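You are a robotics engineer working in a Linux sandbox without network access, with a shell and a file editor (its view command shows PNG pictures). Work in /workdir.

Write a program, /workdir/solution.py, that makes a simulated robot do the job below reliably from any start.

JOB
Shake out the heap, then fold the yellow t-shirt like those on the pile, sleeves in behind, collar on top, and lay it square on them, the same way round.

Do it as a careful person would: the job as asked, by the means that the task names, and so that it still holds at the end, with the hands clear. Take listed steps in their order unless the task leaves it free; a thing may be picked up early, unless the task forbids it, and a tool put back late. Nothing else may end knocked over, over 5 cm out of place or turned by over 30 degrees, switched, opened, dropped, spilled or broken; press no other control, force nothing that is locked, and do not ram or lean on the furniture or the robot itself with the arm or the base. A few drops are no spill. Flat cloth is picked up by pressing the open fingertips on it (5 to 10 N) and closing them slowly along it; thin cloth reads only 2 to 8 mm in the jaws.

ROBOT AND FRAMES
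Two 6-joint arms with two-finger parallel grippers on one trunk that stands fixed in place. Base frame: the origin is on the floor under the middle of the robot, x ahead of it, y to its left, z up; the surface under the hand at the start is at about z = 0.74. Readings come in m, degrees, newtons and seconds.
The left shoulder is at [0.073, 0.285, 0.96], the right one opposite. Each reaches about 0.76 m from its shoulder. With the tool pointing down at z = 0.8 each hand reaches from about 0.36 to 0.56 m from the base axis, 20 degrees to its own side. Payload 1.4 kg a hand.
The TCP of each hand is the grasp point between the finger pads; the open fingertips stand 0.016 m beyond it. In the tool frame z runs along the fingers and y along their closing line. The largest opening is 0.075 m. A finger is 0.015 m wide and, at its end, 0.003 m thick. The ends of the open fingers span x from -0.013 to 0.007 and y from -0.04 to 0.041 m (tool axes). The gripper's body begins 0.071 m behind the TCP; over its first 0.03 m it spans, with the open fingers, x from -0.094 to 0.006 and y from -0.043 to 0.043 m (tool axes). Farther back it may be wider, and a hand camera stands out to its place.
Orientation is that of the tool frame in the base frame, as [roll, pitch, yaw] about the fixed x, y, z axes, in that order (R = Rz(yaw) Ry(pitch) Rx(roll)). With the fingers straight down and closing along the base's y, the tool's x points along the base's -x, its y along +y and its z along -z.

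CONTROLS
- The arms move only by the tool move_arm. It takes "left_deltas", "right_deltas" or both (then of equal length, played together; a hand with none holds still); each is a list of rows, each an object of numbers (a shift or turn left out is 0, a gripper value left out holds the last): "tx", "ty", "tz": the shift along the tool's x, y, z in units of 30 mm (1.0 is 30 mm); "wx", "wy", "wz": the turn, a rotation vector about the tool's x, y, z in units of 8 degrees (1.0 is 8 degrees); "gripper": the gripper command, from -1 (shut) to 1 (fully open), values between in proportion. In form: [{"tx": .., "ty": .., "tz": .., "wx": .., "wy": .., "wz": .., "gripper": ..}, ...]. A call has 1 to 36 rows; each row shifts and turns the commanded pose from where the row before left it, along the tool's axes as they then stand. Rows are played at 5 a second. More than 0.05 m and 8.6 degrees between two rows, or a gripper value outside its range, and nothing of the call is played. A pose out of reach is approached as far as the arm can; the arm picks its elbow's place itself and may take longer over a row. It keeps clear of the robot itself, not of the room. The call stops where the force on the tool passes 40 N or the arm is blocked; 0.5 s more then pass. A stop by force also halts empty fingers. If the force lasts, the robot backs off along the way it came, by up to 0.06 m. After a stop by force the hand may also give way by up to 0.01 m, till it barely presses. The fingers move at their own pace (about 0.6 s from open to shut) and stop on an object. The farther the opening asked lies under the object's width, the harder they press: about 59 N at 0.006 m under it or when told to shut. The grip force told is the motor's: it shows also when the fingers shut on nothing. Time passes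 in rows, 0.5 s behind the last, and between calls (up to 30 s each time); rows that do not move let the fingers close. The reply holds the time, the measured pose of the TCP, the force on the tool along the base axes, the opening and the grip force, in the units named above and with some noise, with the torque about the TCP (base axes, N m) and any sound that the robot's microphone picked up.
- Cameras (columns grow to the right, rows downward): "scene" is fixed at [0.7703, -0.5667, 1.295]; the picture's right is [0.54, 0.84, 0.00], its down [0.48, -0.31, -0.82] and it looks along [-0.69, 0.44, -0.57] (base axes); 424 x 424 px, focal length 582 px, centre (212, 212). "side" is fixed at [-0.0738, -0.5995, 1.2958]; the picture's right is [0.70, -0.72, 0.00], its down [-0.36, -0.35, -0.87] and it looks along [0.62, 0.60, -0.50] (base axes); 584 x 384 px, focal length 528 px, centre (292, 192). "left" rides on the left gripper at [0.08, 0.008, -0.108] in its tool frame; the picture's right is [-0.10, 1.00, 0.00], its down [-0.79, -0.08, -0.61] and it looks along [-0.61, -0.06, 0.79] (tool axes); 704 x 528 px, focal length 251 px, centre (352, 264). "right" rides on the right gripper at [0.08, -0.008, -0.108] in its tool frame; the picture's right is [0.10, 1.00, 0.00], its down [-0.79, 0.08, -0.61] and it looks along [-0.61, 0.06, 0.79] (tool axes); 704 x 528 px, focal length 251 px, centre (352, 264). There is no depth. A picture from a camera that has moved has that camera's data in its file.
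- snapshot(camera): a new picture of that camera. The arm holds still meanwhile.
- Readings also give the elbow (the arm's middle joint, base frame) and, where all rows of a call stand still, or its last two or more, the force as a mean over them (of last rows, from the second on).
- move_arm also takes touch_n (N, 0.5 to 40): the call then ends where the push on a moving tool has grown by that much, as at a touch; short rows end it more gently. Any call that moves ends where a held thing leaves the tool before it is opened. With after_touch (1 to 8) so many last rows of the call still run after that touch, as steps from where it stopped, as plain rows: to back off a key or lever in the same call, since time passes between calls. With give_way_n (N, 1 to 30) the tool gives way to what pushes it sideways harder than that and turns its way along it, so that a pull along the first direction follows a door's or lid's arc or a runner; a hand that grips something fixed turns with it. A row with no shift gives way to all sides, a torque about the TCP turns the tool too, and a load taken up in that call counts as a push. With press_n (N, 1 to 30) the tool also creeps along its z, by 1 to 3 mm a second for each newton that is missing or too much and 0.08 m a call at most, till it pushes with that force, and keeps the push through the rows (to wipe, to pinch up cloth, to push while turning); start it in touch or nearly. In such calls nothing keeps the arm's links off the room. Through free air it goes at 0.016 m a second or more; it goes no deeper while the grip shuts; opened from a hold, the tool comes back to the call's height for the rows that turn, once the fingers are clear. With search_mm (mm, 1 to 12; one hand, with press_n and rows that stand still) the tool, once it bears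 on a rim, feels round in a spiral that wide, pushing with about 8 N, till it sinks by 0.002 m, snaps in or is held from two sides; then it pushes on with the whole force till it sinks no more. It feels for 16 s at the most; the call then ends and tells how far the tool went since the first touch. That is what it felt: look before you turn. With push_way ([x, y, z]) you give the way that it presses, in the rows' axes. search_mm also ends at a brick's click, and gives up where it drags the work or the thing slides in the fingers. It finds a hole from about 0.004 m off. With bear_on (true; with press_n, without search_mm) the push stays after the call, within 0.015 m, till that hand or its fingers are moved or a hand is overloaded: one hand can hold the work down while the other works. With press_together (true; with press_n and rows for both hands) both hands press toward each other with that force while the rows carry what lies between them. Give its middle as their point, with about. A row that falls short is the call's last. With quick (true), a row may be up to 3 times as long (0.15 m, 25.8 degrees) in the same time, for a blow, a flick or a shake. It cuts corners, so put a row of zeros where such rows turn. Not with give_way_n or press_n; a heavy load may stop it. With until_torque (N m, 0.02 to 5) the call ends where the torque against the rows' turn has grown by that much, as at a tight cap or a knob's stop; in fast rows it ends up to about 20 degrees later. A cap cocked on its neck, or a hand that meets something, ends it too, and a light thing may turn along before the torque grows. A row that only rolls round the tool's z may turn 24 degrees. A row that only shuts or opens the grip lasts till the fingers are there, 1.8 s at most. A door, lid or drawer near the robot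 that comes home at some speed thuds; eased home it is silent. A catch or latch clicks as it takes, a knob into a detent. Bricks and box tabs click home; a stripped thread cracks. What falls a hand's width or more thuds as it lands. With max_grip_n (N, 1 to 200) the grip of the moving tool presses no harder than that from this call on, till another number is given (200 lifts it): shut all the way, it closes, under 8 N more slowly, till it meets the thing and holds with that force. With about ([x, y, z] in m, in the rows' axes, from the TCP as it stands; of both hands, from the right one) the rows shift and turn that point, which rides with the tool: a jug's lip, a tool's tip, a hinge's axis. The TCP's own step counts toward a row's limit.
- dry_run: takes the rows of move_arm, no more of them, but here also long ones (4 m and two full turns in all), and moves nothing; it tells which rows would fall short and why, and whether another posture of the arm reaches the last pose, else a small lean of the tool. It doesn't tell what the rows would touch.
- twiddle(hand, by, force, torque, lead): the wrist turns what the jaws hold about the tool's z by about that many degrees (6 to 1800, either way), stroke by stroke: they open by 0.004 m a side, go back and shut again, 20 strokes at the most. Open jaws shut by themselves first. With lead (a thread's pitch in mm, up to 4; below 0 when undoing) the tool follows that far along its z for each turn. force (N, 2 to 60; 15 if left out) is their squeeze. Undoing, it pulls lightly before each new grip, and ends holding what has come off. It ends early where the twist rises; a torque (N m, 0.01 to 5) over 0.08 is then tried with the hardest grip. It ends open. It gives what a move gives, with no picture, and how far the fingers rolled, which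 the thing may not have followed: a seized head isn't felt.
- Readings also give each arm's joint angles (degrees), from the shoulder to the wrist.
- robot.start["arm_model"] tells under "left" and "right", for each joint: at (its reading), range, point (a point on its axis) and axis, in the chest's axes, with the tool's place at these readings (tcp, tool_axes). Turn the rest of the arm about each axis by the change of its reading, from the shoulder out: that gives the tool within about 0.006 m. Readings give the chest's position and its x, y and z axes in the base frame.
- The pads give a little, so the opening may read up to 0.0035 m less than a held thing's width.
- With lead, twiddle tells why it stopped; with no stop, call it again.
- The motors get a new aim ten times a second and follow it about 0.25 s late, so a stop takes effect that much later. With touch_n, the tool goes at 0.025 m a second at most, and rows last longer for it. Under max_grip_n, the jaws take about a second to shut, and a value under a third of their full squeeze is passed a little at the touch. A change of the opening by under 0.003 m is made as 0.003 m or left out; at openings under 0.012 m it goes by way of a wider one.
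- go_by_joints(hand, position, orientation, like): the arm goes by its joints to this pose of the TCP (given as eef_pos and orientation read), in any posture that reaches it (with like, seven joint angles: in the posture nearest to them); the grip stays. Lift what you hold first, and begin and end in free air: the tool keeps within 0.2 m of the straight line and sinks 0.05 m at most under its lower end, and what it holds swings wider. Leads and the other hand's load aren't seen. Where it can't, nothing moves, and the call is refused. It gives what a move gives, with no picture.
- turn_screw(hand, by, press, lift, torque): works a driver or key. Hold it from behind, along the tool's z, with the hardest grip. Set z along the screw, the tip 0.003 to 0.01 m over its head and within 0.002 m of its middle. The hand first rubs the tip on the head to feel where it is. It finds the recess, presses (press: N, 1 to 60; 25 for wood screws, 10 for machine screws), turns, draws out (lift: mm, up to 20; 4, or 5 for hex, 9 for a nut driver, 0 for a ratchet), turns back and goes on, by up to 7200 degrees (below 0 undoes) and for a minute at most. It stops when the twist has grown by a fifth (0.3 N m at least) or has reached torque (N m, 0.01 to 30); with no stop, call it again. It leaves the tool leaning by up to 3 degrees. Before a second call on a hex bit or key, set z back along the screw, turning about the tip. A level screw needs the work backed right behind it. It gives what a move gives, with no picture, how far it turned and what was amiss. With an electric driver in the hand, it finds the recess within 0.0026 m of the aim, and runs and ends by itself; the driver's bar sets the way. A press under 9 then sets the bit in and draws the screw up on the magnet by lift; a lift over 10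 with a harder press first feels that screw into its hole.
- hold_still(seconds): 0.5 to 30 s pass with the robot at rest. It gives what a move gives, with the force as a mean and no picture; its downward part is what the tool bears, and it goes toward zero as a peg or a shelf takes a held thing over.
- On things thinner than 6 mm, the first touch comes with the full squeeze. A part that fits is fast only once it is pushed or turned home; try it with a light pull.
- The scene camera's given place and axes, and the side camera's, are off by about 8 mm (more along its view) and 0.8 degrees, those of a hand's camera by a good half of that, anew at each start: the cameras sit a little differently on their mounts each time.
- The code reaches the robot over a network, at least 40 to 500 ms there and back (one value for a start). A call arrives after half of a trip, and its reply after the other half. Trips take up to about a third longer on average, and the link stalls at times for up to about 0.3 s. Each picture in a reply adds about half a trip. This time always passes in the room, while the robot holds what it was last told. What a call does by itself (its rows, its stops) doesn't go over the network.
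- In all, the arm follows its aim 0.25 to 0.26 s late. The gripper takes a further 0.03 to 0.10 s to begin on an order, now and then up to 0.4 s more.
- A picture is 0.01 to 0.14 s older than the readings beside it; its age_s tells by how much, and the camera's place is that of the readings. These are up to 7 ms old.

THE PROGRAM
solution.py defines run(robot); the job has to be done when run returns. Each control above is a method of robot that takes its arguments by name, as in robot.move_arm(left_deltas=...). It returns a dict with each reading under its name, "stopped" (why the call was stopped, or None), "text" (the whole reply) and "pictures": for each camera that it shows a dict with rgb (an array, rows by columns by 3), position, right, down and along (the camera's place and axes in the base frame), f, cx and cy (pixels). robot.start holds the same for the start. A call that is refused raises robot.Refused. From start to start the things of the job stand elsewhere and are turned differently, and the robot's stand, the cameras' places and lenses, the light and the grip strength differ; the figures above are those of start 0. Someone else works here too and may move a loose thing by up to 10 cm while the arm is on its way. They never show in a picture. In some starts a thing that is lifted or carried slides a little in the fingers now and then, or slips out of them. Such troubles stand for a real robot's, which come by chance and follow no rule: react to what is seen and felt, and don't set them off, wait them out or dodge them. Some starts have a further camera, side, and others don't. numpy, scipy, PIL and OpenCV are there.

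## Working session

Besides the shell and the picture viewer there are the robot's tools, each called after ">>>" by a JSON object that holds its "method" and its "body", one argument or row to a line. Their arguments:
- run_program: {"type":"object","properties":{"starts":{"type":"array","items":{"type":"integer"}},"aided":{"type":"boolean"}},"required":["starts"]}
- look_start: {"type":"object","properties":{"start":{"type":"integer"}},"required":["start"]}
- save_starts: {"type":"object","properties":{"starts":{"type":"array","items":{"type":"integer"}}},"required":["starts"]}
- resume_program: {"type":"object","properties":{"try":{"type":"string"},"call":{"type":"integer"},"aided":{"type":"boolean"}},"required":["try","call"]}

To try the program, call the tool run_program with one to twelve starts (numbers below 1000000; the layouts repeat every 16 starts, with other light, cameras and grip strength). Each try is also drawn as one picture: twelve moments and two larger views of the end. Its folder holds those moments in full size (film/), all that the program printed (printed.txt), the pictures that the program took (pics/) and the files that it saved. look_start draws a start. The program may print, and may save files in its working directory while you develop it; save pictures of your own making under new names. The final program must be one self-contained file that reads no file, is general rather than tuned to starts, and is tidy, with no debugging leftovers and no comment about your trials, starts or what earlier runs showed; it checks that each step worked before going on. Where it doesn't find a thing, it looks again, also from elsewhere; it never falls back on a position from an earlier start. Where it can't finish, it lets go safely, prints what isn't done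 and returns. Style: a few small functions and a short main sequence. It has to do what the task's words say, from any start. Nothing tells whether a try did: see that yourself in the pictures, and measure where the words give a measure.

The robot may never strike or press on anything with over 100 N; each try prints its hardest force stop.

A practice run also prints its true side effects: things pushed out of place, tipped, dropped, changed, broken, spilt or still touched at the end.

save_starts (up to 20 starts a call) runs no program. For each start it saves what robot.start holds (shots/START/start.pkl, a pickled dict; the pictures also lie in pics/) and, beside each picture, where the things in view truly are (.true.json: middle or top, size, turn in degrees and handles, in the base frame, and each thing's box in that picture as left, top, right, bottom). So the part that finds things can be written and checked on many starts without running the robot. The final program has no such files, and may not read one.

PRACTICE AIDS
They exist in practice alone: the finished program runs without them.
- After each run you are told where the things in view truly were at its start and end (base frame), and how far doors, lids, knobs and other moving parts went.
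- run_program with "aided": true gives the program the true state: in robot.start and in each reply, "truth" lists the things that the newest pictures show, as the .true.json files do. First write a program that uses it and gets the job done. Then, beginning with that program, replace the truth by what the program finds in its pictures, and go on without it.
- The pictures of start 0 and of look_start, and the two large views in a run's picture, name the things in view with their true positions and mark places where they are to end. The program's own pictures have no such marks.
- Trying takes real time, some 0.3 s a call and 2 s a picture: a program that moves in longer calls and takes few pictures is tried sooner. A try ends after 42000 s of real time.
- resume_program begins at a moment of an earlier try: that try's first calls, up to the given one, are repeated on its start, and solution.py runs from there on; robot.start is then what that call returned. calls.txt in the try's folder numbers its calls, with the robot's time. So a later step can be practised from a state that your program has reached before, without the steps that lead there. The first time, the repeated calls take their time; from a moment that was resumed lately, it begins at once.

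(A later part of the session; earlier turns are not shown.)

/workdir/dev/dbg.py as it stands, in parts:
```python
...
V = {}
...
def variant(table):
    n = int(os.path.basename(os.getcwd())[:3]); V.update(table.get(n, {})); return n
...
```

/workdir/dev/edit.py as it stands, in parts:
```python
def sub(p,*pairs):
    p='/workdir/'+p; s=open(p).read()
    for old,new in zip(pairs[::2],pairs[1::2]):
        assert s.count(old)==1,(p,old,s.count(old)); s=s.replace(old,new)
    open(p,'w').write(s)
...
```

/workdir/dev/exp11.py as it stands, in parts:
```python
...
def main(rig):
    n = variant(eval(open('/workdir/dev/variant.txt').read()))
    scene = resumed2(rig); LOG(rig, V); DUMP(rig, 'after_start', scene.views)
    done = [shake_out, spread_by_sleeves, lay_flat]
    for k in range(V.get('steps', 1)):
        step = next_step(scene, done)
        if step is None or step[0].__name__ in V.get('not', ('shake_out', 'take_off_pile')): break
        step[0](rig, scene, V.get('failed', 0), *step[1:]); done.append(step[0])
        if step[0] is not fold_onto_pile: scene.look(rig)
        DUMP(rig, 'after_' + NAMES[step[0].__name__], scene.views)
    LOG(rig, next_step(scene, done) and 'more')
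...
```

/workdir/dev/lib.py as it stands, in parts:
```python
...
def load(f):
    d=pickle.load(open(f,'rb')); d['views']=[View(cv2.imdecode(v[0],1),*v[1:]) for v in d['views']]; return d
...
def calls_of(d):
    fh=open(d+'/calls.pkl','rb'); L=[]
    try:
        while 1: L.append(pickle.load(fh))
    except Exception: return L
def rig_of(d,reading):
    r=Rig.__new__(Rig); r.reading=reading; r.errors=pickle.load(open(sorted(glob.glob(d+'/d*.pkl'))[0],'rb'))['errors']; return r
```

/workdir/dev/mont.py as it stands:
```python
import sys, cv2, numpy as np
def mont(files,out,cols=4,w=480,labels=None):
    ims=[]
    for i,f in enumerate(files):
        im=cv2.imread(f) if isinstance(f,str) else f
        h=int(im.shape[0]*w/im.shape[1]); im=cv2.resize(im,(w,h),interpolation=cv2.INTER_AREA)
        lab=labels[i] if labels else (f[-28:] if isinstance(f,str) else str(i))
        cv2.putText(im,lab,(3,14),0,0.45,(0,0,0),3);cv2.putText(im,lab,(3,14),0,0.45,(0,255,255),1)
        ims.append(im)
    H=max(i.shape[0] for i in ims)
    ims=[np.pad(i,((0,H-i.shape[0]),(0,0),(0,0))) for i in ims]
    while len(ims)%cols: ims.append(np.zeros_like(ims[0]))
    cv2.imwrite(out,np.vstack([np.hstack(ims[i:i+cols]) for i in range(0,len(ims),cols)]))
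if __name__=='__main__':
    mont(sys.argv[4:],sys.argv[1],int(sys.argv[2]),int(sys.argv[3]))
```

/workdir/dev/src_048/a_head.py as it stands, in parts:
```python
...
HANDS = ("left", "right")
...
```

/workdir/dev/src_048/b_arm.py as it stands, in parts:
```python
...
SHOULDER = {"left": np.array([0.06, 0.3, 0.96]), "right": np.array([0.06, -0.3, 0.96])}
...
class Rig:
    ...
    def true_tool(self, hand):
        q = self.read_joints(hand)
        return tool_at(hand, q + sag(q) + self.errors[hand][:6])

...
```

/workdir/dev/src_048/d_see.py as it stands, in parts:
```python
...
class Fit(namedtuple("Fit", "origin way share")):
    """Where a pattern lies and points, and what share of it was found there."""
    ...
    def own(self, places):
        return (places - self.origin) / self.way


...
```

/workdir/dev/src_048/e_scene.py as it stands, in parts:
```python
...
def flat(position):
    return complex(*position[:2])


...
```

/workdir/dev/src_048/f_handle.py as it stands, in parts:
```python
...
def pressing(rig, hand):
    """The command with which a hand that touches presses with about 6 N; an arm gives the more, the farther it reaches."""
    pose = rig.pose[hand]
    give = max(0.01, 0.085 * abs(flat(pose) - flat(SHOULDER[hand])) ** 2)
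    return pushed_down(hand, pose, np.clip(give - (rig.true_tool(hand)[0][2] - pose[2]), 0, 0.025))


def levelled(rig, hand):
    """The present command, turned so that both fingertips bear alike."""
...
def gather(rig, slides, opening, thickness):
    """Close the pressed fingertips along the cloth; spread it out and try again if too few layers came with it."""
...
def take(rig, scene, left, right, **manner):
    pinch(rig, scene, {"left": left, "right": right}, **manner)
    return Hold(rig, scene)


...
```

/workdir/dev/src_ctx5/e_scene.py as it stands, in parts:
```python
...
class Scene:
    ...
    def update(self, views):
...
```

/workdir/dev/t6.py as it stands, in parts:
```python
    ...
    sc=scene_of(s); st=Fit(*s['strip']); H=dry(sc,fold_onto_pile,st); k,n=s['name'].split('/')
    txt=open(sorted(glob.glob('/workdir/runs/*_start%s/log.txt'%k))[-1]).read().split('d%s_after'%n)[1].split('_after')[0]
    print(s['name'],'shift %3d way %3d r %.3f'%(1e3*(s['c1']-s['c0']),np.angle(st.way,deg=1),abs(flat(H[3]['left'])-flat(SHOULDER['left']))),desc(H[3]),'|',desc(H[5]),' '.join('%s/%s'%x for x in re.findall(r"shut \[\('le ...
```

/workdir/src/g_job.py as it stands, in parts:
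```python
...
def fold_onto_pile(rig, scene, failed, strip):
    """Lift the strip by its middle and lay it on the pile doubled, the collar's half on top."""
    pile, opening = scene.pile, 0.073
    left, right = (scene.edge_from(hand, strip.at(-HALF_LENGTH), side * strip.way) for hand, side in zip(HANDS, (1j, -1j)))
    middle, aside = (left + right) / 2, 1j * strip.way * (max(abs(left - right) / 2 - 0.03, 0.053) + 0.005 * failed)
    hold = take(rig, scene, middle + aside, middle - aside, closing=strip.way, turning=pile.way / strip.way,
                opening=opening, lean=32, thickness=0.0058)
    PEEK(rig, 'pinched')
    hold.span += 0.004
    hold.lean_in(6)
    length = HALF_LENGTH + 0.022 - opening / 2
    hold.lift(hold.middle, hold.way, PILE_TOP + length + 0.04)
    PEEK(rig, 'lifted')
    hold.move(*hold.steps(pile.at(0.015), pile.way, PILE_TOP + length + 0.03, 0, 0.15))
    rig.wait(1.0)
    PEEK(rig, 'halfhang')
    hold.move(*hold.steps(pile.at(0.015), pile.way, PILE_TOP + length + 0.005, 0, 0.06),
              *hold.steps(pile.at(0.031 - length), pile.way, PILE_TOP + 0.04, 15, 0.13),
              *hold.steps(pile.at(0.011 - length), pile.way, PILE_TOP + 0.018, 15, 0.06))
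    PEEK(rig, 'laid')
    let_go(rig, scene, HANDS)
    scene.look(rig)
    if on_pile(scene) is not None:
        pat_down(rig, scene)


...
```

```bash
cd /workdir/dev; sed -i "s#runs/\*_start%s/log.txt'%k))\[-1\]#runs/04[678]_start%s/log.txt'%k))[-1]#" t6.py; sed -i "s#runs/\*_start%s'%k))\[-1\]#runs/04[678]_start%s'%k))[-1]#" t7.py; python3 t6.py; python3 t7.py
```

```text
76/05 shift -40 way   0 r 0.613 l( 33,  0,  0) r( 31,  0,  0) | l( 38,  6,  1) r( 37,  0,  0) 
79/34 shift -38 way -10 r 0.608 l( 37,  0,  0) r( 32,  0,  0) | l( 42,  6,  1) r( 37,  0,  0) 
76/15 shift -29 way -12 r 0.628 l( 42,  4,  6) r( 31,  0,  0) | l( 48,  6,  5) r( 38,  0,  0) 
78/05 shift -28 way  -9 r 0.597 l( 31,  2,  4) r( 36,  0,  0) | l( 38,  8,  5) r( 42, -2,  0) 
85/16 shift -26 way -10 r 0.621 l( 41,  1,  1) r( 31,  0,  0) | l( 46,  2,  2) r( 43,  2,  1) 
74/15 shift -23 way -10 r 0.597 l( 33,  0,  0) r( 22,  0,  0) | l( 39,  0,  0) r( 28, 28, -4) 56/62 62/7
78/14 shift -21 way -12 r 0.597 l( 31,  4,  8) r( 37,  0,  0) | l( 38,  9,  8) r( 43, -2,  0) 
79/14 shift -18 way  -5 r 0.608 l( 34,  0,  0) r( 34,  0,  0) | l( 40,  4,  0) r( 40,  0,  0) 
85/26 shift -16 way -10 r 0.623 l( 41,  2,  3) r( 31,  0,  0) | l( 46,  2,  3) r( 43,  2,  1) 
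75/06 shift -16 way -10 r 0.602 l( 30,  5, 10) r( 38,  0,  0) | l( 38,  7,  9) r( 44,  0,  0) 65/68
64/10 shift -15 way  -9 r 0.595 l( 31,  1,  2) r( 22,  0,  0) | l( 37,  0,  2) r( 29, 33, -6) 65/73
80/08 shift -13 way -11 r 0.619 l( 27, 14, 26) r( 22,  0,  0) | l( 35,  1, 23) r( 33, 30, -6) 
81/05 shift  -7 way   0 r 0.507 l( 31,  0,  0) r( 36,  0,  0) | l( 29, 15,  1) r( 42,  0,  0) 
84/06 shift  -5 way -11 r 0.613 l( 43,  0,  0) r( 31,  0,  0) | l( 49,  6,  1) r( 38,  0,  0) 
55/07 shift  -5 way   0 r 0.576 l( 31,  0,  0) r( 22,  0,  0) | l( 37,  1,  0) r( 25,  3,  1) 68/67
86/06 shift  -5 way  -5 r 0.584 l( 31,  0,  0) r( 37,  0,  0) | l( 37,  4,  0) r( 43,  0,  0) 
77/07 shift  -5 way  -4 r 0.566 l( 32,  0,  0) r( 32,  0,  0) | l( 37,  5,  0) r( 51, 10, -2) 
66/06 shift  -4 way  -5 r 0.605 l( 31,  3,  6) r( 37,  0,  0) | l( 37,  9,  6) r( 42, -2,  0) 65/81
65/21 shift  -4 way   0 r 0.543 l( 34,  0,  0) r( 34,  0,  0) | l( 31, 16,  2) r( 40,  0,  0) 73/65
73/09 shift  -4 way  -1 r 0.576 l( 31,  0,  0) r( 22,  0,  0) | l( 37,  0,  0) r( 32, 32, -6) 75/71
83/10 shift  -2 way -11 r 0.606 l( 37,  0,  0) r( 32,  0,  0) | l( 43,  5,  1) r( 38,  0,  0) 
70/06 shift  -1 way  -4 r 0.577 l( 31,  0,  0) r( 37,  0,  0) | l( 37,  5,  0) r( 43,  0,  0) 72/67
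54/06 shift  -1 way  -4 r 0.574 l( 31,  0,  0) r( 37,  0,  0) | l( 37,  4,  0) r( 43,  0,  0) 66/66
60/09 shift   0 way   0 r 0.574 l( 31,  0,  0) r( 31,  0,  0) | l( 36,  6,  1) r( 37,  0,  0) 67/7
52/06 shift   0 way  -4 r 0.579 l( 31,  0,  0) r( 31,  0,  0) | l( 37,  8,  1) r( 38,  0,  0) 42/62 44/6 43/64
69/18 shift   1 way   0 r 0.581 l( 31,  0,  0) r( 37,  0,  0) | l( 37,  3,  0) r( 45,  0,  0) 68/73
72/20 shift   3 way   0 r 0.604 l( 31,  0,  0) r( 33,  0,  0) | l( 37,  3,  0) r( 39,  0,  0) 68/66
82/08 shift   3 way  -6 r 0.589 l( 31,  0,  0) r( 36,  0,  0) | l( 37,  9,  1) r( 42, -1,  0) 
56/18 shift   4 way   0 r 0.544 l( 31,  0,  0) r( 37,  0,  0) | l( 37,  3,  0) r( 43,  0,  0) 51/65 65/65
67/07 shift   5 way  -8 r 0.593 l( 31,  0,  0) r( 35,  0,  0) | l( 37,  5,  1) r( 41,  0,  0) 67/7
87/06 shift   6 way  -3 r 0.610 l( 34,  0,  0) r( 22,  0,  0) | l( 39,  1,  0) r( 24,  4,  1) 
71/07 shift   9 way   0 r 0.618 l( 34,  0,  0) r( 22,  0,  0) | l( 39,  1,  0) r( 25,  4,  1) 68/72
53/21 shift  13 way   0 r 0.565 l( 31,  0,  0) r( 37,  0,  0) | l( 36,  4,  1) r( 49, -2,  4) 69/73
79/14 -19 way  -4 whole   5 necks 0,0,0 sides 154/-156 160/-154
87/06 -17 way   1 whole -10 necks -9,2,9 sides 159/-151 159/-159
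79/34 -17 way   1 whole   0 necks 0,0,0 sides 155/-164 159/-162
53/21 -12 way  -2 whole   4 necks -8,0,6 sides 153/-158 153/-158 l(77,4;-0.2)(80,3;0.4)tw4 r(85,0;0.0)(84,0;0.1)tw2 5/46 0.406 0.388 1.6
66/06 -10 way  -1 whole  -1 necks -4,0,5 sides 163/-150 160/-148 l(83,6;-0.6)(81,6;-0.2)tw35 r(83,-9;-0.0)(81,-8;0.1)tw2 21/48 0.407 0.388 0.3
71/07  -9 way  -1 whole  -4 necks -8,0,8 sides 159/-154 153/-157 l(82,2;-0.1)(80,2;-0.4)tw21 r(82,-1;0.2)(83,-1;0.1)tw4 36/43 0.399 0.379 2.9
86/06  -8 way  -1 whole   1 necks -4,3,1 sides 161/-152 159/-158
64/10  -8 way   2 whole  -2 necks 1,-4,1 sides 151/-160 157/-150 l(71,4;-0.0)(72,4;0.1)tw13 r(82,-8;0.3)(82,-7;0.0)tw0 38/42 0.381 0.369 -1.0
69/18  -7 way   1 whole   3 necks -9,1,5 sides 142/-161 136/-165 l(65,0;-0.7)(65,-0;-0.4)tw13 r(83,1;0.2)(84,1;-0.0)tw1 35/46 0.397 0.379 1.6
82/08  -6 way   4 whole   2 necks -7,3,3 sides 152/-161 148/-163
78/05  -5 way   1 whole -11 necks -4,0,5 sides 159/-149 163/-147
60/09  -5 way   0 whole  -2 necks -8,3,5 sides 164/-151 157/-156 l(84,3;-0.0)(84,3;0.0)tw22 r(81,0;0.1)(84,0;0.1)tw0 29/38 0.395 0.378 2.3
52/06  -3 way  -1 whole -12 necks -9,4,9 sides 168/-138 162/-144 l(94,-6;-0.1)(95,-6;0.1)tw16 r(81,-8;-0.0)(81,-7;-0.0)tw0 39/4 0.395 0.379 2.1
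85/16  -1 way  -2 whole   2 necks -7,1,6 sides 159/-150 159/-156
67/07  -1 way   1 whole   2 necks -7,0,6 sides 159/-159 157/-156 l(79,1;-0.2)(79,1;0.2)tw10 r(84,-1;0.2)(84,-2;0.0)tw2 41/43 0.411 0.393 1.3
85/26  -1 way  -4 whole   0 necks -5,4,6 sides 166/-137 164/-142
70/06  -1 way  -4 whole   1 necks -1,4,-1 sides 158/-156 160/-156 l(81,3;-0.4)(81,3;0.4)tw4 r(80,-2;0.1)(83,-2;0.1)tw1 29/35 0.394 0.379 3.7
65/21  -1 way   1 whole  -4 necks -4,1,3 sides 152/-159 154/-163 l(74,7;-0.2)(74,7;-0.1)tw8 r(80,-6;-0.1)(81,-6;0.1)tw1 29/48 0.387 0.368 2.5
56/18   0 way   1 whole  -8 necks 0,1,0 sides 157/-157 165/-153 l(78,-2;-0.2)(79,-3;0.1)tw10 r(82,1;0.3)(83,2;-0.0)tw2 41/48 0.401 0.38 2.8
74/15   0 way   1 whole  -7 necks -3,0,3 sides 158/-161 156/-157 l(82,-1;-0.2)(80,-1;0.1)tw10 r(81,-3;0.5)(83,-3;0.0)tw3 42/4 0.413 0.401 0.3
76/05   0 way  -1 whole -12 necks -9,2,10 sides 164/-148 156/-153
73/09   1 way  -1 whole   1 necks 0,-2,3 sides 162/-153 172/-143 l(85,4;-0.7)(86,4;0.3)tw-6 r(82,-0;0.3)(83,0;0.0)tw1 37/48 0.387 0.37 0.7
75/06   1 way  -1 whole  -3 necks -4,2,2 sides 160/-157 154/-159 l(81,5;-0.4)(81,5;0.0)tw7 r(82,-0;0.3)(81,-0;0.0)tw1 36/43 0.399 0.385 3.4
81/05   1 way  -2 whole   0 necks -3,0,3 sides 154/-154 156/-157
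77/07   1 way   0 whole   2 necks -9,0,9 sides 169/-142 157/-146
80/08   2 way   1 whole  -1 necks -2,3,0 sides 152/-151 156/-153
76/15   3 way  -2 whole  -5 necks -8,3,9 sides 166/-143 160/-143
72/20   4 way  -4 whole  13 necks -3,0,2 sides 162/-149 166/-146 l(89,-1;-0.2)(87,-0;-0.3)tw25 r(82,-1;-0.1)(82,-0;0.2)tw0 37/42 0.41 0.389 2.6
54/06   4 way   0 whole   0 necks 1,0,0 sides 160/-160 165/-150 l(79,4;-0.6)(80,4;0.2)tw4 r(81,-3;0.3)(84,-3;-0.1)tw1 38/42 0.409 0.385 1.6
84/06   5 way   1 whole  -3 necks -3,0,3 sides 161/-147 165/-145
55/07   5 way   0 whole -12 necks -5,-1,8 sides 159/-152 157/-149 l(83,-4;-0.3)(82,-4;-0.2)tw17 r(81,-4;-0.0)(82,-4;-0.1)tw0 4/46 0.399 0.38 3.9
78/14   6 way   5 whole  -2 necks -3,0,3 sides 159/-152 161/-153
83/10  10 way   1 whole   8 necks -5,0,4 sides 161/-151 162/-151
```

```bash
cd /workdir/dev; time python3 bias.py 046 047 048 '-s=79/14|79/34|78/05|76/05|85/.*'
```

```text
52/06 strip way  -4 at (0.42,-0.21) stray 14 collar  -3 86/-84 90/-91 95/-93 92/-85 89/-79 | pile way -16 at (0.45,0.01) collar  -2 mid   1
53/21 strip way   0 at (0.39,-0.20) stray 25 collar -12 95/-53 95/-63 94/-65 92/-66 88/-64 | pile way  -1 at (0.47,0.08) collar   0 mid   7
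54/06 strip way  -4 at (0.41,-0.21) stray 19 collar   4 68/-74 69/-81 71/-82 71/-80 71/-81 | pile way  -7 at (0.45,0.08) collar   3 mid  -3
55/07 strip way   0 at (0.40,-0.22) stray 18 collar   5 76/-80 79/-91 80/-90 79/-91 76/-82 | pile way  12 at (0.40,0.13) collar   0 mid   3
56/18 strip way   0 at (0.40,-0.18) stray 20 collar   0 75/-68 78/-78 81/-81 82/-80 79/-79 | pile way  -8 at (0.42,0.07) collar   3 mid   2
60/09 strip way   0 at (0.39,-0.22) stray 17 collar  -5 93/-77 93/-85 94/-86 92/-82 87/-75 | pile way -15 at (0.40,0.07) collar  -7 mid   0
64/10 strip way  -9 at (0.41,-0.22) stray 14 collar  -8 88/-66 89/-71 93/-75 95/-76 90/-73 | pile way  22 at (0.54,0.12) collar -23 mid  -9
65/21 strip way   0 at (0.39,-0.18) stray 19 collar  -1 79/-79 82/-80 82/-82 83/-75 81/-65 | pile way -28 at (0.41,0.12) collar  -5 mid  -1
66/06 strip way  -5 at (0.41,-0.24) stray 12 collar -10 88/-66 88/-70 91/-68 91/-70 91/-70 | pile way -20 at (0.43,-0.02) collar -14 mid  -4
67/07 strip way  -8 at (0.40,-0.22) stray 15 collar  -1 79/-75 80/-78 84/-83 84/-82 86/-79 | pile way -11 at (0.44,0.06) collar   4 mid   2
69/18 strip way   0 at (0.39,-0.23) stray 31 collar  -7 95/-55 90/-66 90/-70 90/-72 86/-72 | pile way  -1 at (0.47,0.08) collar  -5 mid   4
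70/06 strip way  -4 at (0.41,-0.20) stray 14 collar  -1 80/-78 79/-81 79/-84 80/-78 81/-81 | pile way  -8 at (0.44,0.08) collar  -2 mid  -1
71/07 strip way   0 at (0.40,-0.27) stray 18 collar  -9 91/-67 91/-71 94/-74 92/-76 91/-73 | pile way  13 at (0.39,0.13) collar   0 mid   4
72/20 strip way   0 at (0.41,-0.25) stray 14 collar   4 77/-85 79/-91 81/-93 80/-96 80/-94 | pile way  -8 at (0.42,0.07) collar   7 mid   2
73/09 strip way  -1 at (0.40,-0.21) stray 17 collar   1 78/-71 78/-80 78/-84 79/-81 79/-83 | pile way  25 at (0.48,0.22) collar  -4 mid   0
74/15 strip way -10 at (0.40,-0.23) stray 21 collar   0 82/-76 82/-80 83/-84 84/-85 84/-84 | pile way  32 at (0.44,0.18) collar -22 mid  -1
75/06 strip way -10 at (0.42,-0.22) stray 21 collar   1 82/-70 78/-78 79/-80 80/-80 78/-77 | pile way  -8 at (0.46,0.07) collar -14 mid   0
76/05 strip way   0 at (0.40,-0.26) stray 25 collar   0 89/-77 85/-87 85/-95 89/-85 86/-68 | pile way -15 at (0.41,0.07) collar -36 mid  -5
76/15 strip way -12 at (0.42,-0.24) stray 23 collar   3 82/-78 80/-84 80/-88 79/-89 78/-82 | pile way -15 at (0.41,0.07) collar -25 mid  -6
77/07 strip way  -4 at (0.41,-0.19) stray 12 collar   1 84/-80 84/-86 86/-88 86/-90 84/-86 | pile way   5 at (0.47,0.20) collar  -4 mid   4
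78/05 strip way  -9 at (0.42,-0.22) stray 17 collar  -5 84/-66 85/-75 87/-77 87/-75 84/-68 | pile way -13 at (0.47,0.00) collar -34 mid -10
78/14 strip way -12 at (0.41,-0.22) stray 23 collar   6 76/-74 73/-80 73/-83 73/-85 71/-85 | pile way -13 at (0.47,0.00) collar -14 mid  -3
79/14 strip way  -5 at (0.39,-0.25) stray 26 collar -19 96/-60 98/-58 104/-61 103/-63 98/-62 | pile way -11 at (0.41,0.08) collar -36 mid  -6
79/34 strip way -10 at (0.41,-0.23) stray 22 collar -17 86/-61 89/-65 94/-62 97/-58 97/-48 | pile way -15 at (0.41,0.08) collar  33 mid  -7
80/08 strip way -11 at (0.44,-0.23) stray 18 collar   2 75/-74 79/-82 78/-87 79/-86 79/-82 | pile way  21 at (0.54,0.11) collar  -8 mid   0
81/05 strip way   0 at (0.39,-0.13) stray 11 collar   1 78/-84 79/-87 80/-88 81/-85 82/-84 | pile way -28 at (0.41,0.12) collar  -5 mid   5
82/08 strip way  -6 at (0.40,-0.23) stray 16 collar  -6 93/-72 92/-76 91/-76 92/-75 86/-79 | pile way -21 at (0.43,-0.02) collar  -2 mid  -4
83/10 strip way -11 at (0.42,-0.23) stray 17 collar  10 68/-87 69/-88 68/-89 68/-87 70/-79 | pile way -12 at (0.44,0.05) collar   7 mid  -3
84/06 strip way -11 at (0.42,-0.24) stray 21 collar   5 76/-82 79/-91 79/-93 79/-92 75/-84 | pile way -16 at (0.45,0.01) collar   0 mid   2
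85/16 strip way -10 at (0.42,-0.25) stray 25 collar  -1 82/-74 84/-86 86/-86 84/-83 82/-73 | pile way  -1 at (0.47,0.08) collar -28 mid   1
85/26 strip way -10 at (0.42,-0.25) stray 21 collar  -1 85/-69 85/-82 88/-85 88/-82 86/-80 | pile way  -1 at (0.47,0.08) collar -17 mid   3
86/06 strip way  -5 at (0.41,-0.21) stray 12 collar  -8 88/-71 86/-73 88/-73 88/-74 88/-72 | pile way  -7 at (0.45,0.08) collar -14 mid  -2
87/06 strip way  -3 at (0.41,-0.25) stray 16 collar -17 101/-70 104/-71 106/-66 105/-65 102/-73 | pile way  12 at (0.40,0.13) collar -11 mid  -1
real	2m58.052s
user	2m56.633s
sys	0m1.436s
```

View /workdir/dev/m1.png

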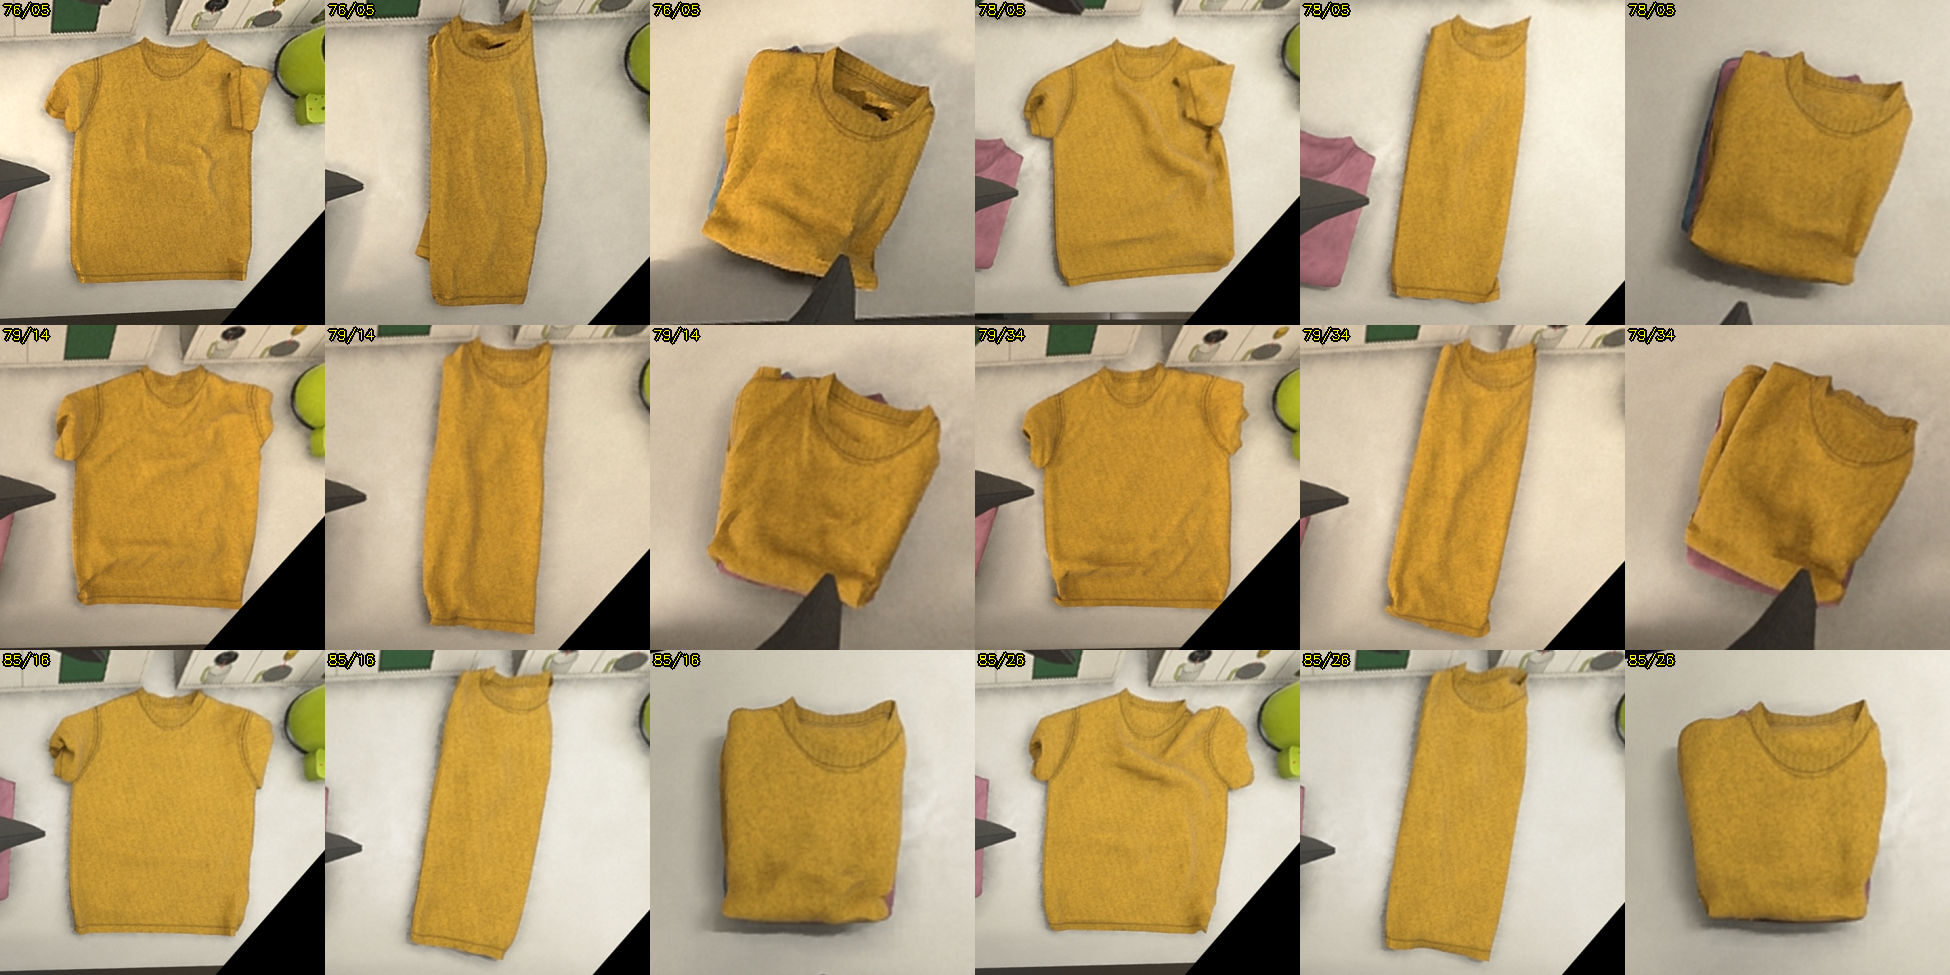

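```bash
cd /workdir/dev; grep -l "where" ../runs/*/log.txt | head; grep -h "where" ../runs/04[1-5]*/log.txt | head -40; cat > t8.py <<'E'
from lib import *
for s in sorted(pickle.load(open('strips.pkl','rb')),key=lambda s:s['c1']-s['c0']):
    k,n=s['name'].split('/'); st=Fit(*s['strip'])
    if s['name']=='78/05': d='/workdir/runs/050_start78'; n='01'
    elif int(k)>75: continue
    else: d=sorted(glob.glob('/workdir/runs/04[67]_start%s'%k))[-1]
    txt=open(d+'/log.txt').read().split('d%s_after'%n)[1].split('_after')[0]; c0=int(re.search(r'call (\d+)',txt).group(1))
    C=[c for c in calls_of(d) if c0<c[0]<c0+19]; tp=float(re.search(r'(\S+)\s+\S+ pressed',txt).group(1)); i=min(range(len(C)),key=lambda i:abs(C[i][3]['t']-tp))
    ng=txt.count('shut'); o=''
    for h in HANDS:
        o+=' '+h[0]
        for c in (C[i],C[i+1],C[i+1+ng],C[i+2+ng]):
            p,A=rig_of(d,c[3]).true_tool(h); q=st.own(flat(p))+.215; sg=np.sign((flat(A[:,1])/st.way).real)
            o+='(%3d,%3d,%2.0f;%4.1f)'%(q.real*1e3,q.imag*1e3,(p[2]-.74)*1e3,73*A[2,1]*sg)
    o+=' dz'
    for c in C[i+3+ng:i+7+ng]:
        r=rig_of(d,c[3]); l,rr=(r.true_tool(h)[0] for h in HANDS); o+=' %3d/%d'%(1e3*(l-rr)[2],1e3*abs(flat(l-rr)))
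    print(s['name'],'%3d'%(1e3*(s['c1']-s['c0'])),o)
E
python3 t8.py
```

```text
../runs/041_start35/log.txt
../runs/042_start35/log.txt
../runs/043_start43/log.txt
../runs/043_start46/log.txt
../runs/043_start50/log.txt
../runs/043_start51/log.txt
../runs/044_start43/log.txt
../runs/045_start43/log.txt
../runs/046_start52/log.txt
../runs/046_start53/log.txt
 300.0  1277 where halfhang span 114 dz 1 neck (52,-43,-164) own (-26,65,-179) (3,-17,-186) (-14,36,-106) (25,0,-156)
 308.4   366 where halfhang span 106 dz -5 neck (24,-9,-177) own (-26,40,-187) (-16,-10,-178) (-6,41,-107) (22,-35,-112)
 307.8  3902 where halfhang span 104 dz -4 neck (29,-26,-179) own (-22,47,-187) (-8,-20,-179) (-17,23,-119) (0,-51,-123)
 503.2  6653 where halfhang span 104 dz -2 neck (23,-16,-186) own (-23,15,-187) (-19,-16,-177) (-11,27,-134) (9,-52,-122)
 327.5  4336 where halfhang span 116 dz 0 neck (39,0,-203) own (-31,29,-163) (-18,53,-139) (-13,16,-124) (13,-8,-123)
 349.7  4441 where halfhang span 112 dz -4 neck (15,6,-178) own (-18,80,-184) (-17,-17,-180) (-18,46,-124) (3,-25,-131)
 317.5  1968 where halfhang span 105 dz -3 neck (33,-8,-175) own (-21,30,-185) (-13,-42,-176) (-8,28,-118) (1,-60,-110)
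 321.4   438 where reopened span 95 dz 3 neck (194,6,-4) own (-213,28,-4) (-206,-21,-4) (74,38,-2) (104,-41,0)
 353.0  1069 where halfhang span 105 dz -5 neck (18,-5,-178) own (-15,71,-188) (-14,-32,-179) (-8,57,-99) (2,-57,-107)
78/05 -28  l(  0, 50, 2; 0.3)(  0, 50, 1;-0.3)(  0, 45, 1; 0.5)(  0, 48, 3;-0.1) r(  0,-52, 1;-0.4)(  0,-52, 1;-0.4)(  2,-50, 0; 1.0)(  1,-50, 2; 0.5) dz   0/104   0/105  -1/105   0/103
74/15 -23  l(  0, 54, 3; 0.3)( -1, 52, 1;-0.1)(  1, 50, 1; 0.9)(  0, 52, 4;-0.0) r(  0,-53, 1;-0.1)(  0,-53, 1;-0.1)(  3,-50, 1; 0.8)(  2,-51, 3; 0.5) dz  -1/109   3/108   4/110   3/112
75/06 -16  l(  0, 52, 7; 0.6)(  1, 51, 7; 0.7)(  0, 48, 5;-0.6)(  0, 47, 7; 0.3) r(  1,-51, 6; 0.3)(  1,-51, 6; 0.3)(  3,-47, 6; 0.6)(  3,-47, 6; 0.4) dz  -4/106  -4/107  -5/108  -2/106
64/10 -15  l(  1, 51, 7; 0.2)(  1, 50, 5; 0.6)(  3, 47, 6;-0.0)(  3, 47, 8; 0.3) r( -1,-54,-1;-0.8)( -1,-54,-2;-0.7)( -1,-51,-2;-0.0)( -2,-51, 1;-1.1) dz   0/107   3/106   1/106   6/105
55/07  -5  l(  0, 55, 1;-0.3)(  0, 53,-1; 0.1)(  2, 50,-0; 0.5)(  2, 53, 2; 0.2) r(  0,-56, 0;-0.1)(  0,-56, 0; 0.0)(  0,-53, 0;-0.2)(  0,-53, 2;-0.4) dz  -2/113   0/113  -1/113   0/111
66/06  -4  l(  1, 50, 7; 0.6)(  1, 48, 7; 0.8)(  1, 46, 6;-0.3)(  2, 46, 8; 0.4) r(  0,-51, 2;-0.1)(  0,-51, 2;-0.1)(  1,-49, 1;-0.2)(  1,-48, 3; 0.0) dz   0/105   1/108   0/108  -1/103
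65/21  -4  l(  2, 48, 9; 0.5)(  3, 46, 9; 0.6)(  6, 43, 8; 1.0)(  5, 43,10; 1.0) r(  0,-57, 3;-0.3)(  0,-57, 3;-0.3)(  2,-54, 3; 0.3)(  0,-53, 5;-0.1) dz  -1/108  -4/105  -5/104  -5/106
73/09  -4  l(  1, 51, 9; 0.6)(  1, 49, 7; 0.5)(  4, 45, 8; 0.9)(  4, 45,10; 1.2) r(  1,-53, 3; 0.5)(  1,-53, 3; 0.5)(  1,-51, 3; 0.0)(  1,-51, 5; 0.4) dz  -4/105   0/106   1/107   3/108
70/06  -1  l(  0, 50, 6;-0.1)(  0, 48, 5;-0.0)(  4, 43, 5; 0.8)(  4, 44, 6; 0.9) r(  0,-55, 4;-0.5)(  0,-55, 4;-0.5)(  2,-52, 5; 0.8)(  2,-51, 6; 0.7) dz  -5/109   0/110  -1/110   0/106
54/06  -1  l(  2, 51, 6; 0.2)(  2, 49, 6; 0.4)(  4, 45, 6; 0.8)(  4, 46, 7; 0.9) r( -1,-53, 4;-0.1)( -1,-53, 4;-0.1)(  0,-49, 4; 0.4)(  0,-50, 5; 0.4) dz  -5/107  -5/109  -6/109  -3/106
60/09   0  l(  0, 55, 7;-0.1)( -1, 54, 6; 0.1)(  0, 50, 6; 0.5)(  0, 52, 9; 0.4) r(  2,-62, 6; 0.0)(  2,-62, 6; 0.0)(  4,-58, 6; 0.4)(  3,-59, 7; 0.3) dz  -2/120  -2/122  -2/121   0/116
52/06   0  l( -1, 63,-3;-0.5)( -1, 60,-5;-0.5)( -1, 56,-4; 0.1)(  0, 60, 2;-0.4) r(  0,-68,-1;-0.0)(  0,-68,-1; 0.1)( -2,-66,-1;-0.8)( -2,-65, 1;-0.7) dz  -1/132  -5/131  -6/132  -1/131
69/18   1  l(  3, 51, 4; 0.7)(  3, 49, 3; 0.6)(  7, 44, 3; 1.1)(  6, 45, 5; 1.4) r(  0,-49, 7;-0.3)(  0,-49, 7;-0.3)(  2,-45, 7; 1.3)(  1,-44, 8; 1.1) dz -11/104  -8/106  -9/106  -6/104
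72/20   3  l(  5, 58, 4; 0.1)(  4, 55, 4;-0.0)(  5, 53, 3; 0.3)(  4, 55, 6; 0.2) r(  1,-60, 5; 0.1)(  1,-60, 5; 0.1)(  4,-56, 5; 0.8)(  3,-57, 6; 0.9) dz  -4/119   0/122   0/122   1/120
56/18   4  l(  3, 52, 2; 0.4)(  3, 50, 1; 0.1)(  5, 46, 1; 0.3)(  4, 48, 3; 0.0) r(  1,-52, 7; 0.2)(  1,-52, 7; 0.2)(  4,-45, 7; 0.9)(  4,-44, 8; 1.2) dz   1/101  -2/102  -2/102  -1/102
67/07   5  l(  2, 49, 6; 0.1)(  3, 50, 6; 0.4)(  3, 45, 5; 0.3)(  3, 44, 8; 0.4) r(  2,-55, 4; 0.0)(  2,-55, 4; 0.0)(  2,-52, 4; 0.3)(  2,-51, 5; 0.3) dz  -1/108  -4/113  -4/114  -1/110
71/07   9  l(  2, 51, 6; 0.6)(  2, 48, 6; 0.6)(  4, 47, 5; 0.9)(  2, 49, 7; 0.7) r( -2,-53, 2;-0.6)( -2,-53, 2;-0.6)( -2,-50, 2; 0.2)( -2,-50, 3;-0.4) dz  -6/107  -3/107  -2/108  -2/105
53/21  13  l(  2, 53, 6; 0.4)(  1, 52, 5; 0.3)(  6, 47, 6; 1.3)(  5, 47, 7; 1.6) r(  0,-49, 7; 0.4)(  0,-49, 7; 0.4)(  2,-45, 7; 0.5)(  2,-44, 8; 1.1) dz  -7/102  -2/103  -3/102  -1/102
```

```bash
cd /workdir/dev; cat > t9.py <<'E'
from lib import *
for s in sorted(pickle.load(open('strips.pkl','rb')),key=lambda s:s['c1']-s['c0']):
    k,n=s['name'].split('/'); st=Fit(*s['strip'])
    if s['name']=='78/05': d='/workdir/runs/050_start78'; n='01'
    elif int(k)>75: continue
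    else: d=sorted(glob.glob('/workdir/runs/04[67]_start%s'%k))[-1]
    txt=open(d+'/log.txt').read().split('d%s_after'%n)[1].split('_after')[0]
    t=pickle.load(open(glob.glob(d+'/d%s_*.pkl'%n)[0],'rb'))['truth']; nk=flat(t['neck'])
    o=' '.join('(%d,%3d,%d)'%(q.real*1e3,q.imag*1e3,(p[2]-.74)*1e3) for p in t['own_corners'] for q in [(flat(p)-nk)/st.way+1j*s['c0']])
    print(s['name'],'%3d %3d'%(1e3*s['c0'],1e3*(s['c1']-s['c0'])),o,'top',t['top_z'],re.findall('where halfhang (.*)',txt),re.findall(r"level .*?, (\S+)\), 'right.*?, (\S+)\)",txt))
E
python3 t9.py; ls ../runs/050_start78 ../runs/050_start78/film
```

```text
78/05  -5 -28 (-415, 41,2) (-400,  0,2) (-114, 36,3) (-88,-22,9) top 0.77 [] [('5.3', '6.2')]
74/15   0 -23 (-416, 21,1) (-423,-17,2) (-112, 72,1) (-82,-54,9) top 0.766 ['span 110 dz 4 neck (30,-12,-170) own (-2,49,-182) (-3,-22,-198) (5,61,-102) (24,-48,-106)'] [('6.1', '5.0')]
75/06   1 -16 (-416, 10,2) (-417, -4,3) (-121, 61,8) (-88,-35,12) top 0.765 ['span 108 dz -5 neck (26,2,-175) own (-22,22,-181) (-5,-15,-184) (-11,48,-100) (12,-37,-124)'] [('4.6', '8.0')]
64/10  -8 -15 (-400, 37,10) (-420,-20,1) (-110, 19,1) (-75,-42,5) top 0.767 ['span 106 dz 1 neck (17,-31,-177) own (-17,39,-166) (-10,-11,-172) (-19,12,-117) (7,-52,-115)'] [('4.8', '4.9')]
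55/07   5  -5 (-414, 44,2) (-415, 18,2) (-130, 70,1) (-87,-22,6) top 0.768 ['span 113 dz -1 neck (27,-17,-182) own (-11,28,-176) (-18,-31,-181) (-20,-3,-112) (13,-48,-97)'] [('5.4', '4.1')]
66/06 -10  -4 (-419, 10,2) (-400,-17,2) (-114, 15,1) (-92,-41,9) top 0.768 ['span 108 dz 0 neck (36,-16,-180) own (-24,39,-178) (-12,-35,-176) (-15,36,-131) (15,-28,-115)'] [('5.5', '5.4')]
65/21  -1  -4 (-418, 16,2) (-398,-32,2) (-98, 54,1) (-85,-60,9) top 0.768 ['span 104 dz -5 neck (22,2,-175) own (-6,34,-194) (7,-21,-177) (-5,56,-115) (14,-17,-132)'] [('5.2', '6.0')]
73/09   1  -4 (-422, 18,5) (-412,-32,1) (-123, 38,1) (-95,-37,12) top 0.767 ['span 107 dz 1 neck (33,-11,-173) own (-18,16,-192) (3,-19,-183) (-9,13,-119) (25,-47,-85)'] [('6.4', '4.7')]
70/06  -1  -1 (-420, 16,4) (-413,-28,2) (-114, 62,7) (-78,-46,5) top 0.765 ['span 110 dz -1 neck (17,3,-180) own (-30,20,-177) (-18,-7,-177) (-15,30,-120) (11,-28,-136)'] [('6.3', '7.0')]
54/06   4  -1 (-419, 17,2) (-404,-12,2) (-105, 71,5) (-91,-43,10) top 0.77 ['span 109 dz -6 neck (33,1,-181) own (-10,42,-188) (-7,-38,-174) (-3,23,-134) (16,-49,-114)'] [('7.3', '6.1')]
60/09  -5   0 (-412, 39,2) (-413, 26,1) (-111, 76,3) (-79,-19,6) top 0.766 ['span 121 dz -2 neck (42,-33,-186) own (6,26,-186) (11,-28,-184) (17,17,-110) (35,-46,-126)'] [('5.4', '9.1')]
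52/06  -3   0 (-419, 22,4) (-403,-13,2) (-118, 14,1) (-85,-37,8) top 0.767 ['span 132 dz -6 neck (26,-9,-182) own (-9,63,-187) (-17,-30,-166) (-12,-12,-117) (15,0,-119)'] [('6.1', '6.8')]
69/18  -7   1 (-403, 13,2) (-423,  1,2) (-97, 64,1) (-68,-39,5) top 0.766 ['span 106 dz -9 neck (27,-10,-176) own (-11,8,-192) (3,-40,-190) (5,15,-137) (30,-36,-122)'] [('5.0', '9.0')]
72/20   4   3 (-418, 29,2) (-403,-25,1) (-91, 71,1) (-81,-37,6) top 0.77 ['span 122 dz 0 neck (16,12,-174) own (-23,34,-187) (-16,-43,-178) (-13,23,-131) (3,-28,-114)'] [('6.3', '7.2')]
56/18   0   4 (-412, 18,2) (-407,-35,1) (-109, 49,1) (-76,-24,5) top 0.771 ['span 102 dz -2 neck (6,17,-169) own (-24,34,-189) (-8,-27,-184) (-21,45,-113) (13,-22,-110)'] [('5.1', '8.8')]
67/07  -1   5 (-417, 21,2) (-420,-13,2) (-125, 59,1) (-81,-38,6) top 0.768 ['span 114 dz -4 neck (31,0,-168) own (-16,55,-208) (-20,-37,-198) (-16,33,-113) (12,-36,-113)'] [('7.1', '7.7')]
71/07  -9   9 (-405, 29,3) (-419, 10,2) (-113, 34,1) (-81,-35,5) top 0.767 ['span 108 dz -2 neck (30,-20,-172) own (-8,15,-178) (-3,-33,-183) (-18,45,-98) (11,-48,-109)'] [('6.3', '4.4')]
53/21 -12  13 (-420, 26,2) (-411,  1,3) (-114, 43,1) (-85,-33,7) top 0.768 ['span 102 dz -3 neck (41,1,-165) own (-18,13,-192) (-3,-22,-185) (-10,19,-124) (27,-33,-104)'] [('7.1', '9.0')]
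../runs/050_start78:
calls.pkl
calls.txt
d01_after_start.pkl
d02_after_pile.pkl
film
film.png
log.txt
pics
printed.txt
solution.py

../runs/050_start78/film:
00_0s.png
01_17s.png
02_45s.png
03_73s.png
04_92s.png
05_114s.png
06_129s.png
07_162s.png
08_196s.png
09_244s.png
10_297s.png
11_357s.png
```

```bash
cd /workdir
python3 - <<'E'
exec(open('dev/edit.py').read())
sub('dev/exp11.py',"n = variant(eval(open('/workdir/dev/variant.txt').read()))","q = open('/workdir/dev/queue.txt').read().splitlines(); V.update(eval(q[0])); open('/workdir/dev/queue.txt', 'w').write('\\n'.join(q[1:] or q))")
sub('src/f_handle.py',"give = max(0.01, 0.085 * abs(flat(pose) - flat(SHOULDER[hand])) ** 2)","give = max(0.01, V.get('give', 0.085) * abs(flat(pose) - flat(SHOULDER[hand])) ** 2)","0, 0.025))\n\n\ndef levelled","0, V.get('most', 0.025)))\n\n\ndef levelled")
sub('src/g_job.py',"    hold = take(rig, scene, middle + aside, middle - aside, closing=strip.way","    aside += V.get('skew', 0) / 2 * strip.way\n    hold = take(rig, scene, middle + aside, middle - aside, closing=strip.way")
E
cat dev/edit.py dev/peek.py; printf 'dict(peek=1,give=.13,most=.04)\ndict(peek=1,skew=.014)\n' > dev/queue.txt; ./mk.sh exp11
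```

```text
def sub(p,*pairs):
    p='/workdir/'+p; s=open(p).read()
    for old,new in zip(pairs[::2],pairs[1::2]):
        assert s.count(old)==1,(p,old,s.count(old)); s=s.replace(old,new)
    open(p,'w').write(s)
def cutfrom(p,start,new,end=None):
    p='/workdir/'+p; s=open(p).read(); i=s.index(start); j=s.index(end,i) if end else len(s); open(p,'w').write(s[:i]+new+s[j:])
"""peek.py RUN.. : close-ups -> dev/m2.png"""
import sys; sys.path.insert(0,'/workdir/dev')
from show import *
ims=[];labs=[]; opt=dict(a[1:].split('=') for a in sys.argv[1:] if a[0]=='-')
for f in sum((sorted(glob.glob('/workdir/runs/%s*/p*%s*.jpg'%(d,opt.get('k','')))) for d in sys.argv[1:] if d[0]!='-'),[]):
    im=cv2.imread(f); n=500
    if f.endswith(('left.jpg','right.jpg')): c,h=(352,250),int(opt.get('h',150))
    else: m=largest_patch(yellow(im[...,::-1].copy())); y,x=np.nonzero(m if m.sum()>50 else ~m); c=((x.min()+x.max())/2,(y.min()+y.max())/2); h=max(np.ptp(x),np.ptp(y))*.5+15
    ims.append(cv2.warpAffine(im,np.array([[2*h/n,0,c[0]-h],[0,2*h/n,c[1]-h]]),(n,n),flags=cv2.WARP_INVERSE_MAP|cv2.INTER_CUBIC)); labs.append(f[14:17]+' '+f.split('/')[-1][4:-4])
mont(ims,'/workdir/dev/m2.png',int(opt.get('c',4)),int(opt.get('w',340)),labs)
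```

>>> {"method": "resume_program", "body": {
  "try": "048_start78",
  "call": 111,
  "aided": true
}}

```text
start 78: the program ran to its end; ended at 293 s after 13 calls; force stops 0; side effects: kid tee is still touched; picture: runs/051_start78/film.png
truly, at the start (base frame, m): yellow t-shirt middle [0.366, -0.355, 0.772], its own corners (two of the hem, then the upper outer ends) [[0.37, -0.434, 0.741], [0.362, -0.362, 0.741], [0.464, -0.305, 0.741], [0.289, -0.41, 0.741]], the middle of its top edge [0.388, -0.271, 0.745], 21% lying open; folded pink t-shirt middle [0.361, 0.026, 0.771], turned -105.0 degrees; folded blue t-shirt middle [0.371, 0.026, 0.75], turned -107.0 degrees
truly, at the end (base frame, m): yellow t-shirt middle [0.438, -0.219, 0.749], its own corners (two of the hem, then the upper outer ends) [[0.225, -0.152, 0.742], [0.232, -0.194, 0.742], [0.519, -0.206, 0.743], [0.534, -0.268, 0.749]], the middle of its top edge [0.625, -0.267, 0.742], 45% lying open; folded pink t-shirt middle [0.361, 0.026, 0.771], turned -105.0 degrees; folded blue t-shirt middle [0.371, 0.026, 0.75], turned -107.0 degrees; leaflet middle [0.774, -0.088, 0.873], turned -90.0 degrees; mini blender base middle [0.589, -0.603, 0.782], turned -90.0 degrees
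Interrupted('a hand did not get to its place')
```

```bash
cd /workdir; cat runs/051_start78/log.txt; python3 - <<'E'
import sys; sys.argv=['x']; sys.path.insert(0,'dev')
from lib import *
for c in calls_of('runs/051_start78')[-6:]:
    print(c[0],c[1],c[3]['t'],c[3]['left_eef_pos'],c[3]['left_wrist_force'],c[3]['left_wrist_torque'],c[3]['right_wrist_force'],c[5]['left'].round(3))
E
```

```text
 279.4    21 {'peek': 1, 'give': 0.13, 'most': 0.04}
 279.4    21 d01_after_start call 8 open 0.46 own [[0.224, -0.153, 0.742], [0.232, -0.195, 0.742], [0.52, -0.206, 0.743], [0.536, -0.269, 0.749]] neck [0.626, -0.267, 0.742] top 0.77
 279.4    21 area 0.064 whole 0.37 -10 near 0.49 -5 far 0.87 -8 top 0.42 -36 other 0.56 94 stray 0.016
 288.6    42 pressed {'left': ((11.1), 1.7, [0.432, -0.166, 0.74, 22.407, -22.631, -43.275]), 'right': ((9.8), 5.4, [0.416, -0.271, 0.74, 0.037, 39.17, 89.942])}
 290.7    95 Traceback (most recent call last):
  File "solution.py", line 1273, in run
    try: main(rig)
         ~~~~^^^^^
  File "solution.py", line 1267, in main
    step[0](rig, scene, V.get('failed', 0), *step[1:]); done.append(step[0])
    ~~~~~~~^^^^^^^^^^^^^^^^^^^^^^^^^^^^^^^^^^^^^^^^^^^
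  File "solution.py", line 1040, in fold_onto_pile
    hold = take(rig, scene, middle + aside, middle - aside, closing=strip.way, turning=pile.way / strip.way,
                opening=opening, lean=32, thickness=0.0058)
  File "solution.py", line 841, in take
    pinch(rig, scene, {"left": left, "right": right}, **manner)
    ~~~~~^^^^^^^^^^^^^^^^^^^^^^^^^^^^^^^^^^^^^^^^^^^^^^^^^^^^^^
  File "solution.py", line 755, in pinch
    rig.move({hand: pressing(rig, hand) for hand in places})
    ~~~~~~~~^^^^^^^^^^^^^^^^^^^^^^^^^^^^^^^^^^^^^^^^^^^^^^^^
  File "solution.py", line 199, in move
    self.interrupt("a hand did not get to its place")
    ~~~~~~~~~~~~~~^^^^^^^^^^^^^^^^^^^^^^^^^^^^^^^^^^^
  File "solution.py", line 153, in interrupt
    raise Interrupted(reason)
<run_path>.Interrupted: a hand did not get to its place

7 move_arm 279.4 [0.3715, -0.031, 1.1287] [-2.0, 1.4, -1.7] [0.02, -0.01, 0.0] [0.0, -0.6, -0.6] [ 3.800e-01 -4.000e-02  1.115e+00  2.800e+01 -3.000e+01  1.050e+02]
9 move_arm 288.6 [0.435, -0.1582, 0.7629] [-0.3, -0.1, 1.7] [0.02, 0.09, -0.03] [-0.5, -0.1, 5.4] [  0.43   -0.163   0.731  21.597 -22.631 -43.275]
10 move_arm 289.5 [0.4342, -0.1603, 0.761] [2.1, 1.4, 9.5] [0.08, 0.32, -0.07] [-0.5, -0.4, 8.3] [  0.42   -0.15    0.696  18.49  -22.631 -43.275]
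11 hold_still 290.7 [0.4344, -0.1599, 0.7605] [0.0, 1.5, 8.4] [0.03, 0.28, -0.05] [-1.5, -1.6, 8.3] [  0.42   -0.15    0.696  18.49  -22.631 -43.275]
12 go_by_joints 291.7 [0.435, -0.1619, 0.763] [2.4, -2.0, 2.8] [0.0, 0.05, -0.01] [-1.2, -1.6, 8.1] [  0.431  -0.168   0.74   23.119 -24.254 -42.989]
13 go_by_joints 292.6 [0.435, -0.1617, 0.7626] [0.0, -0.3, 3.4] [0.02, 0.09, -0.02] [-0.5, -0.5, 1.2] [  0.431  -0.168   0.74   23.119 -24.254 -42.989]
```

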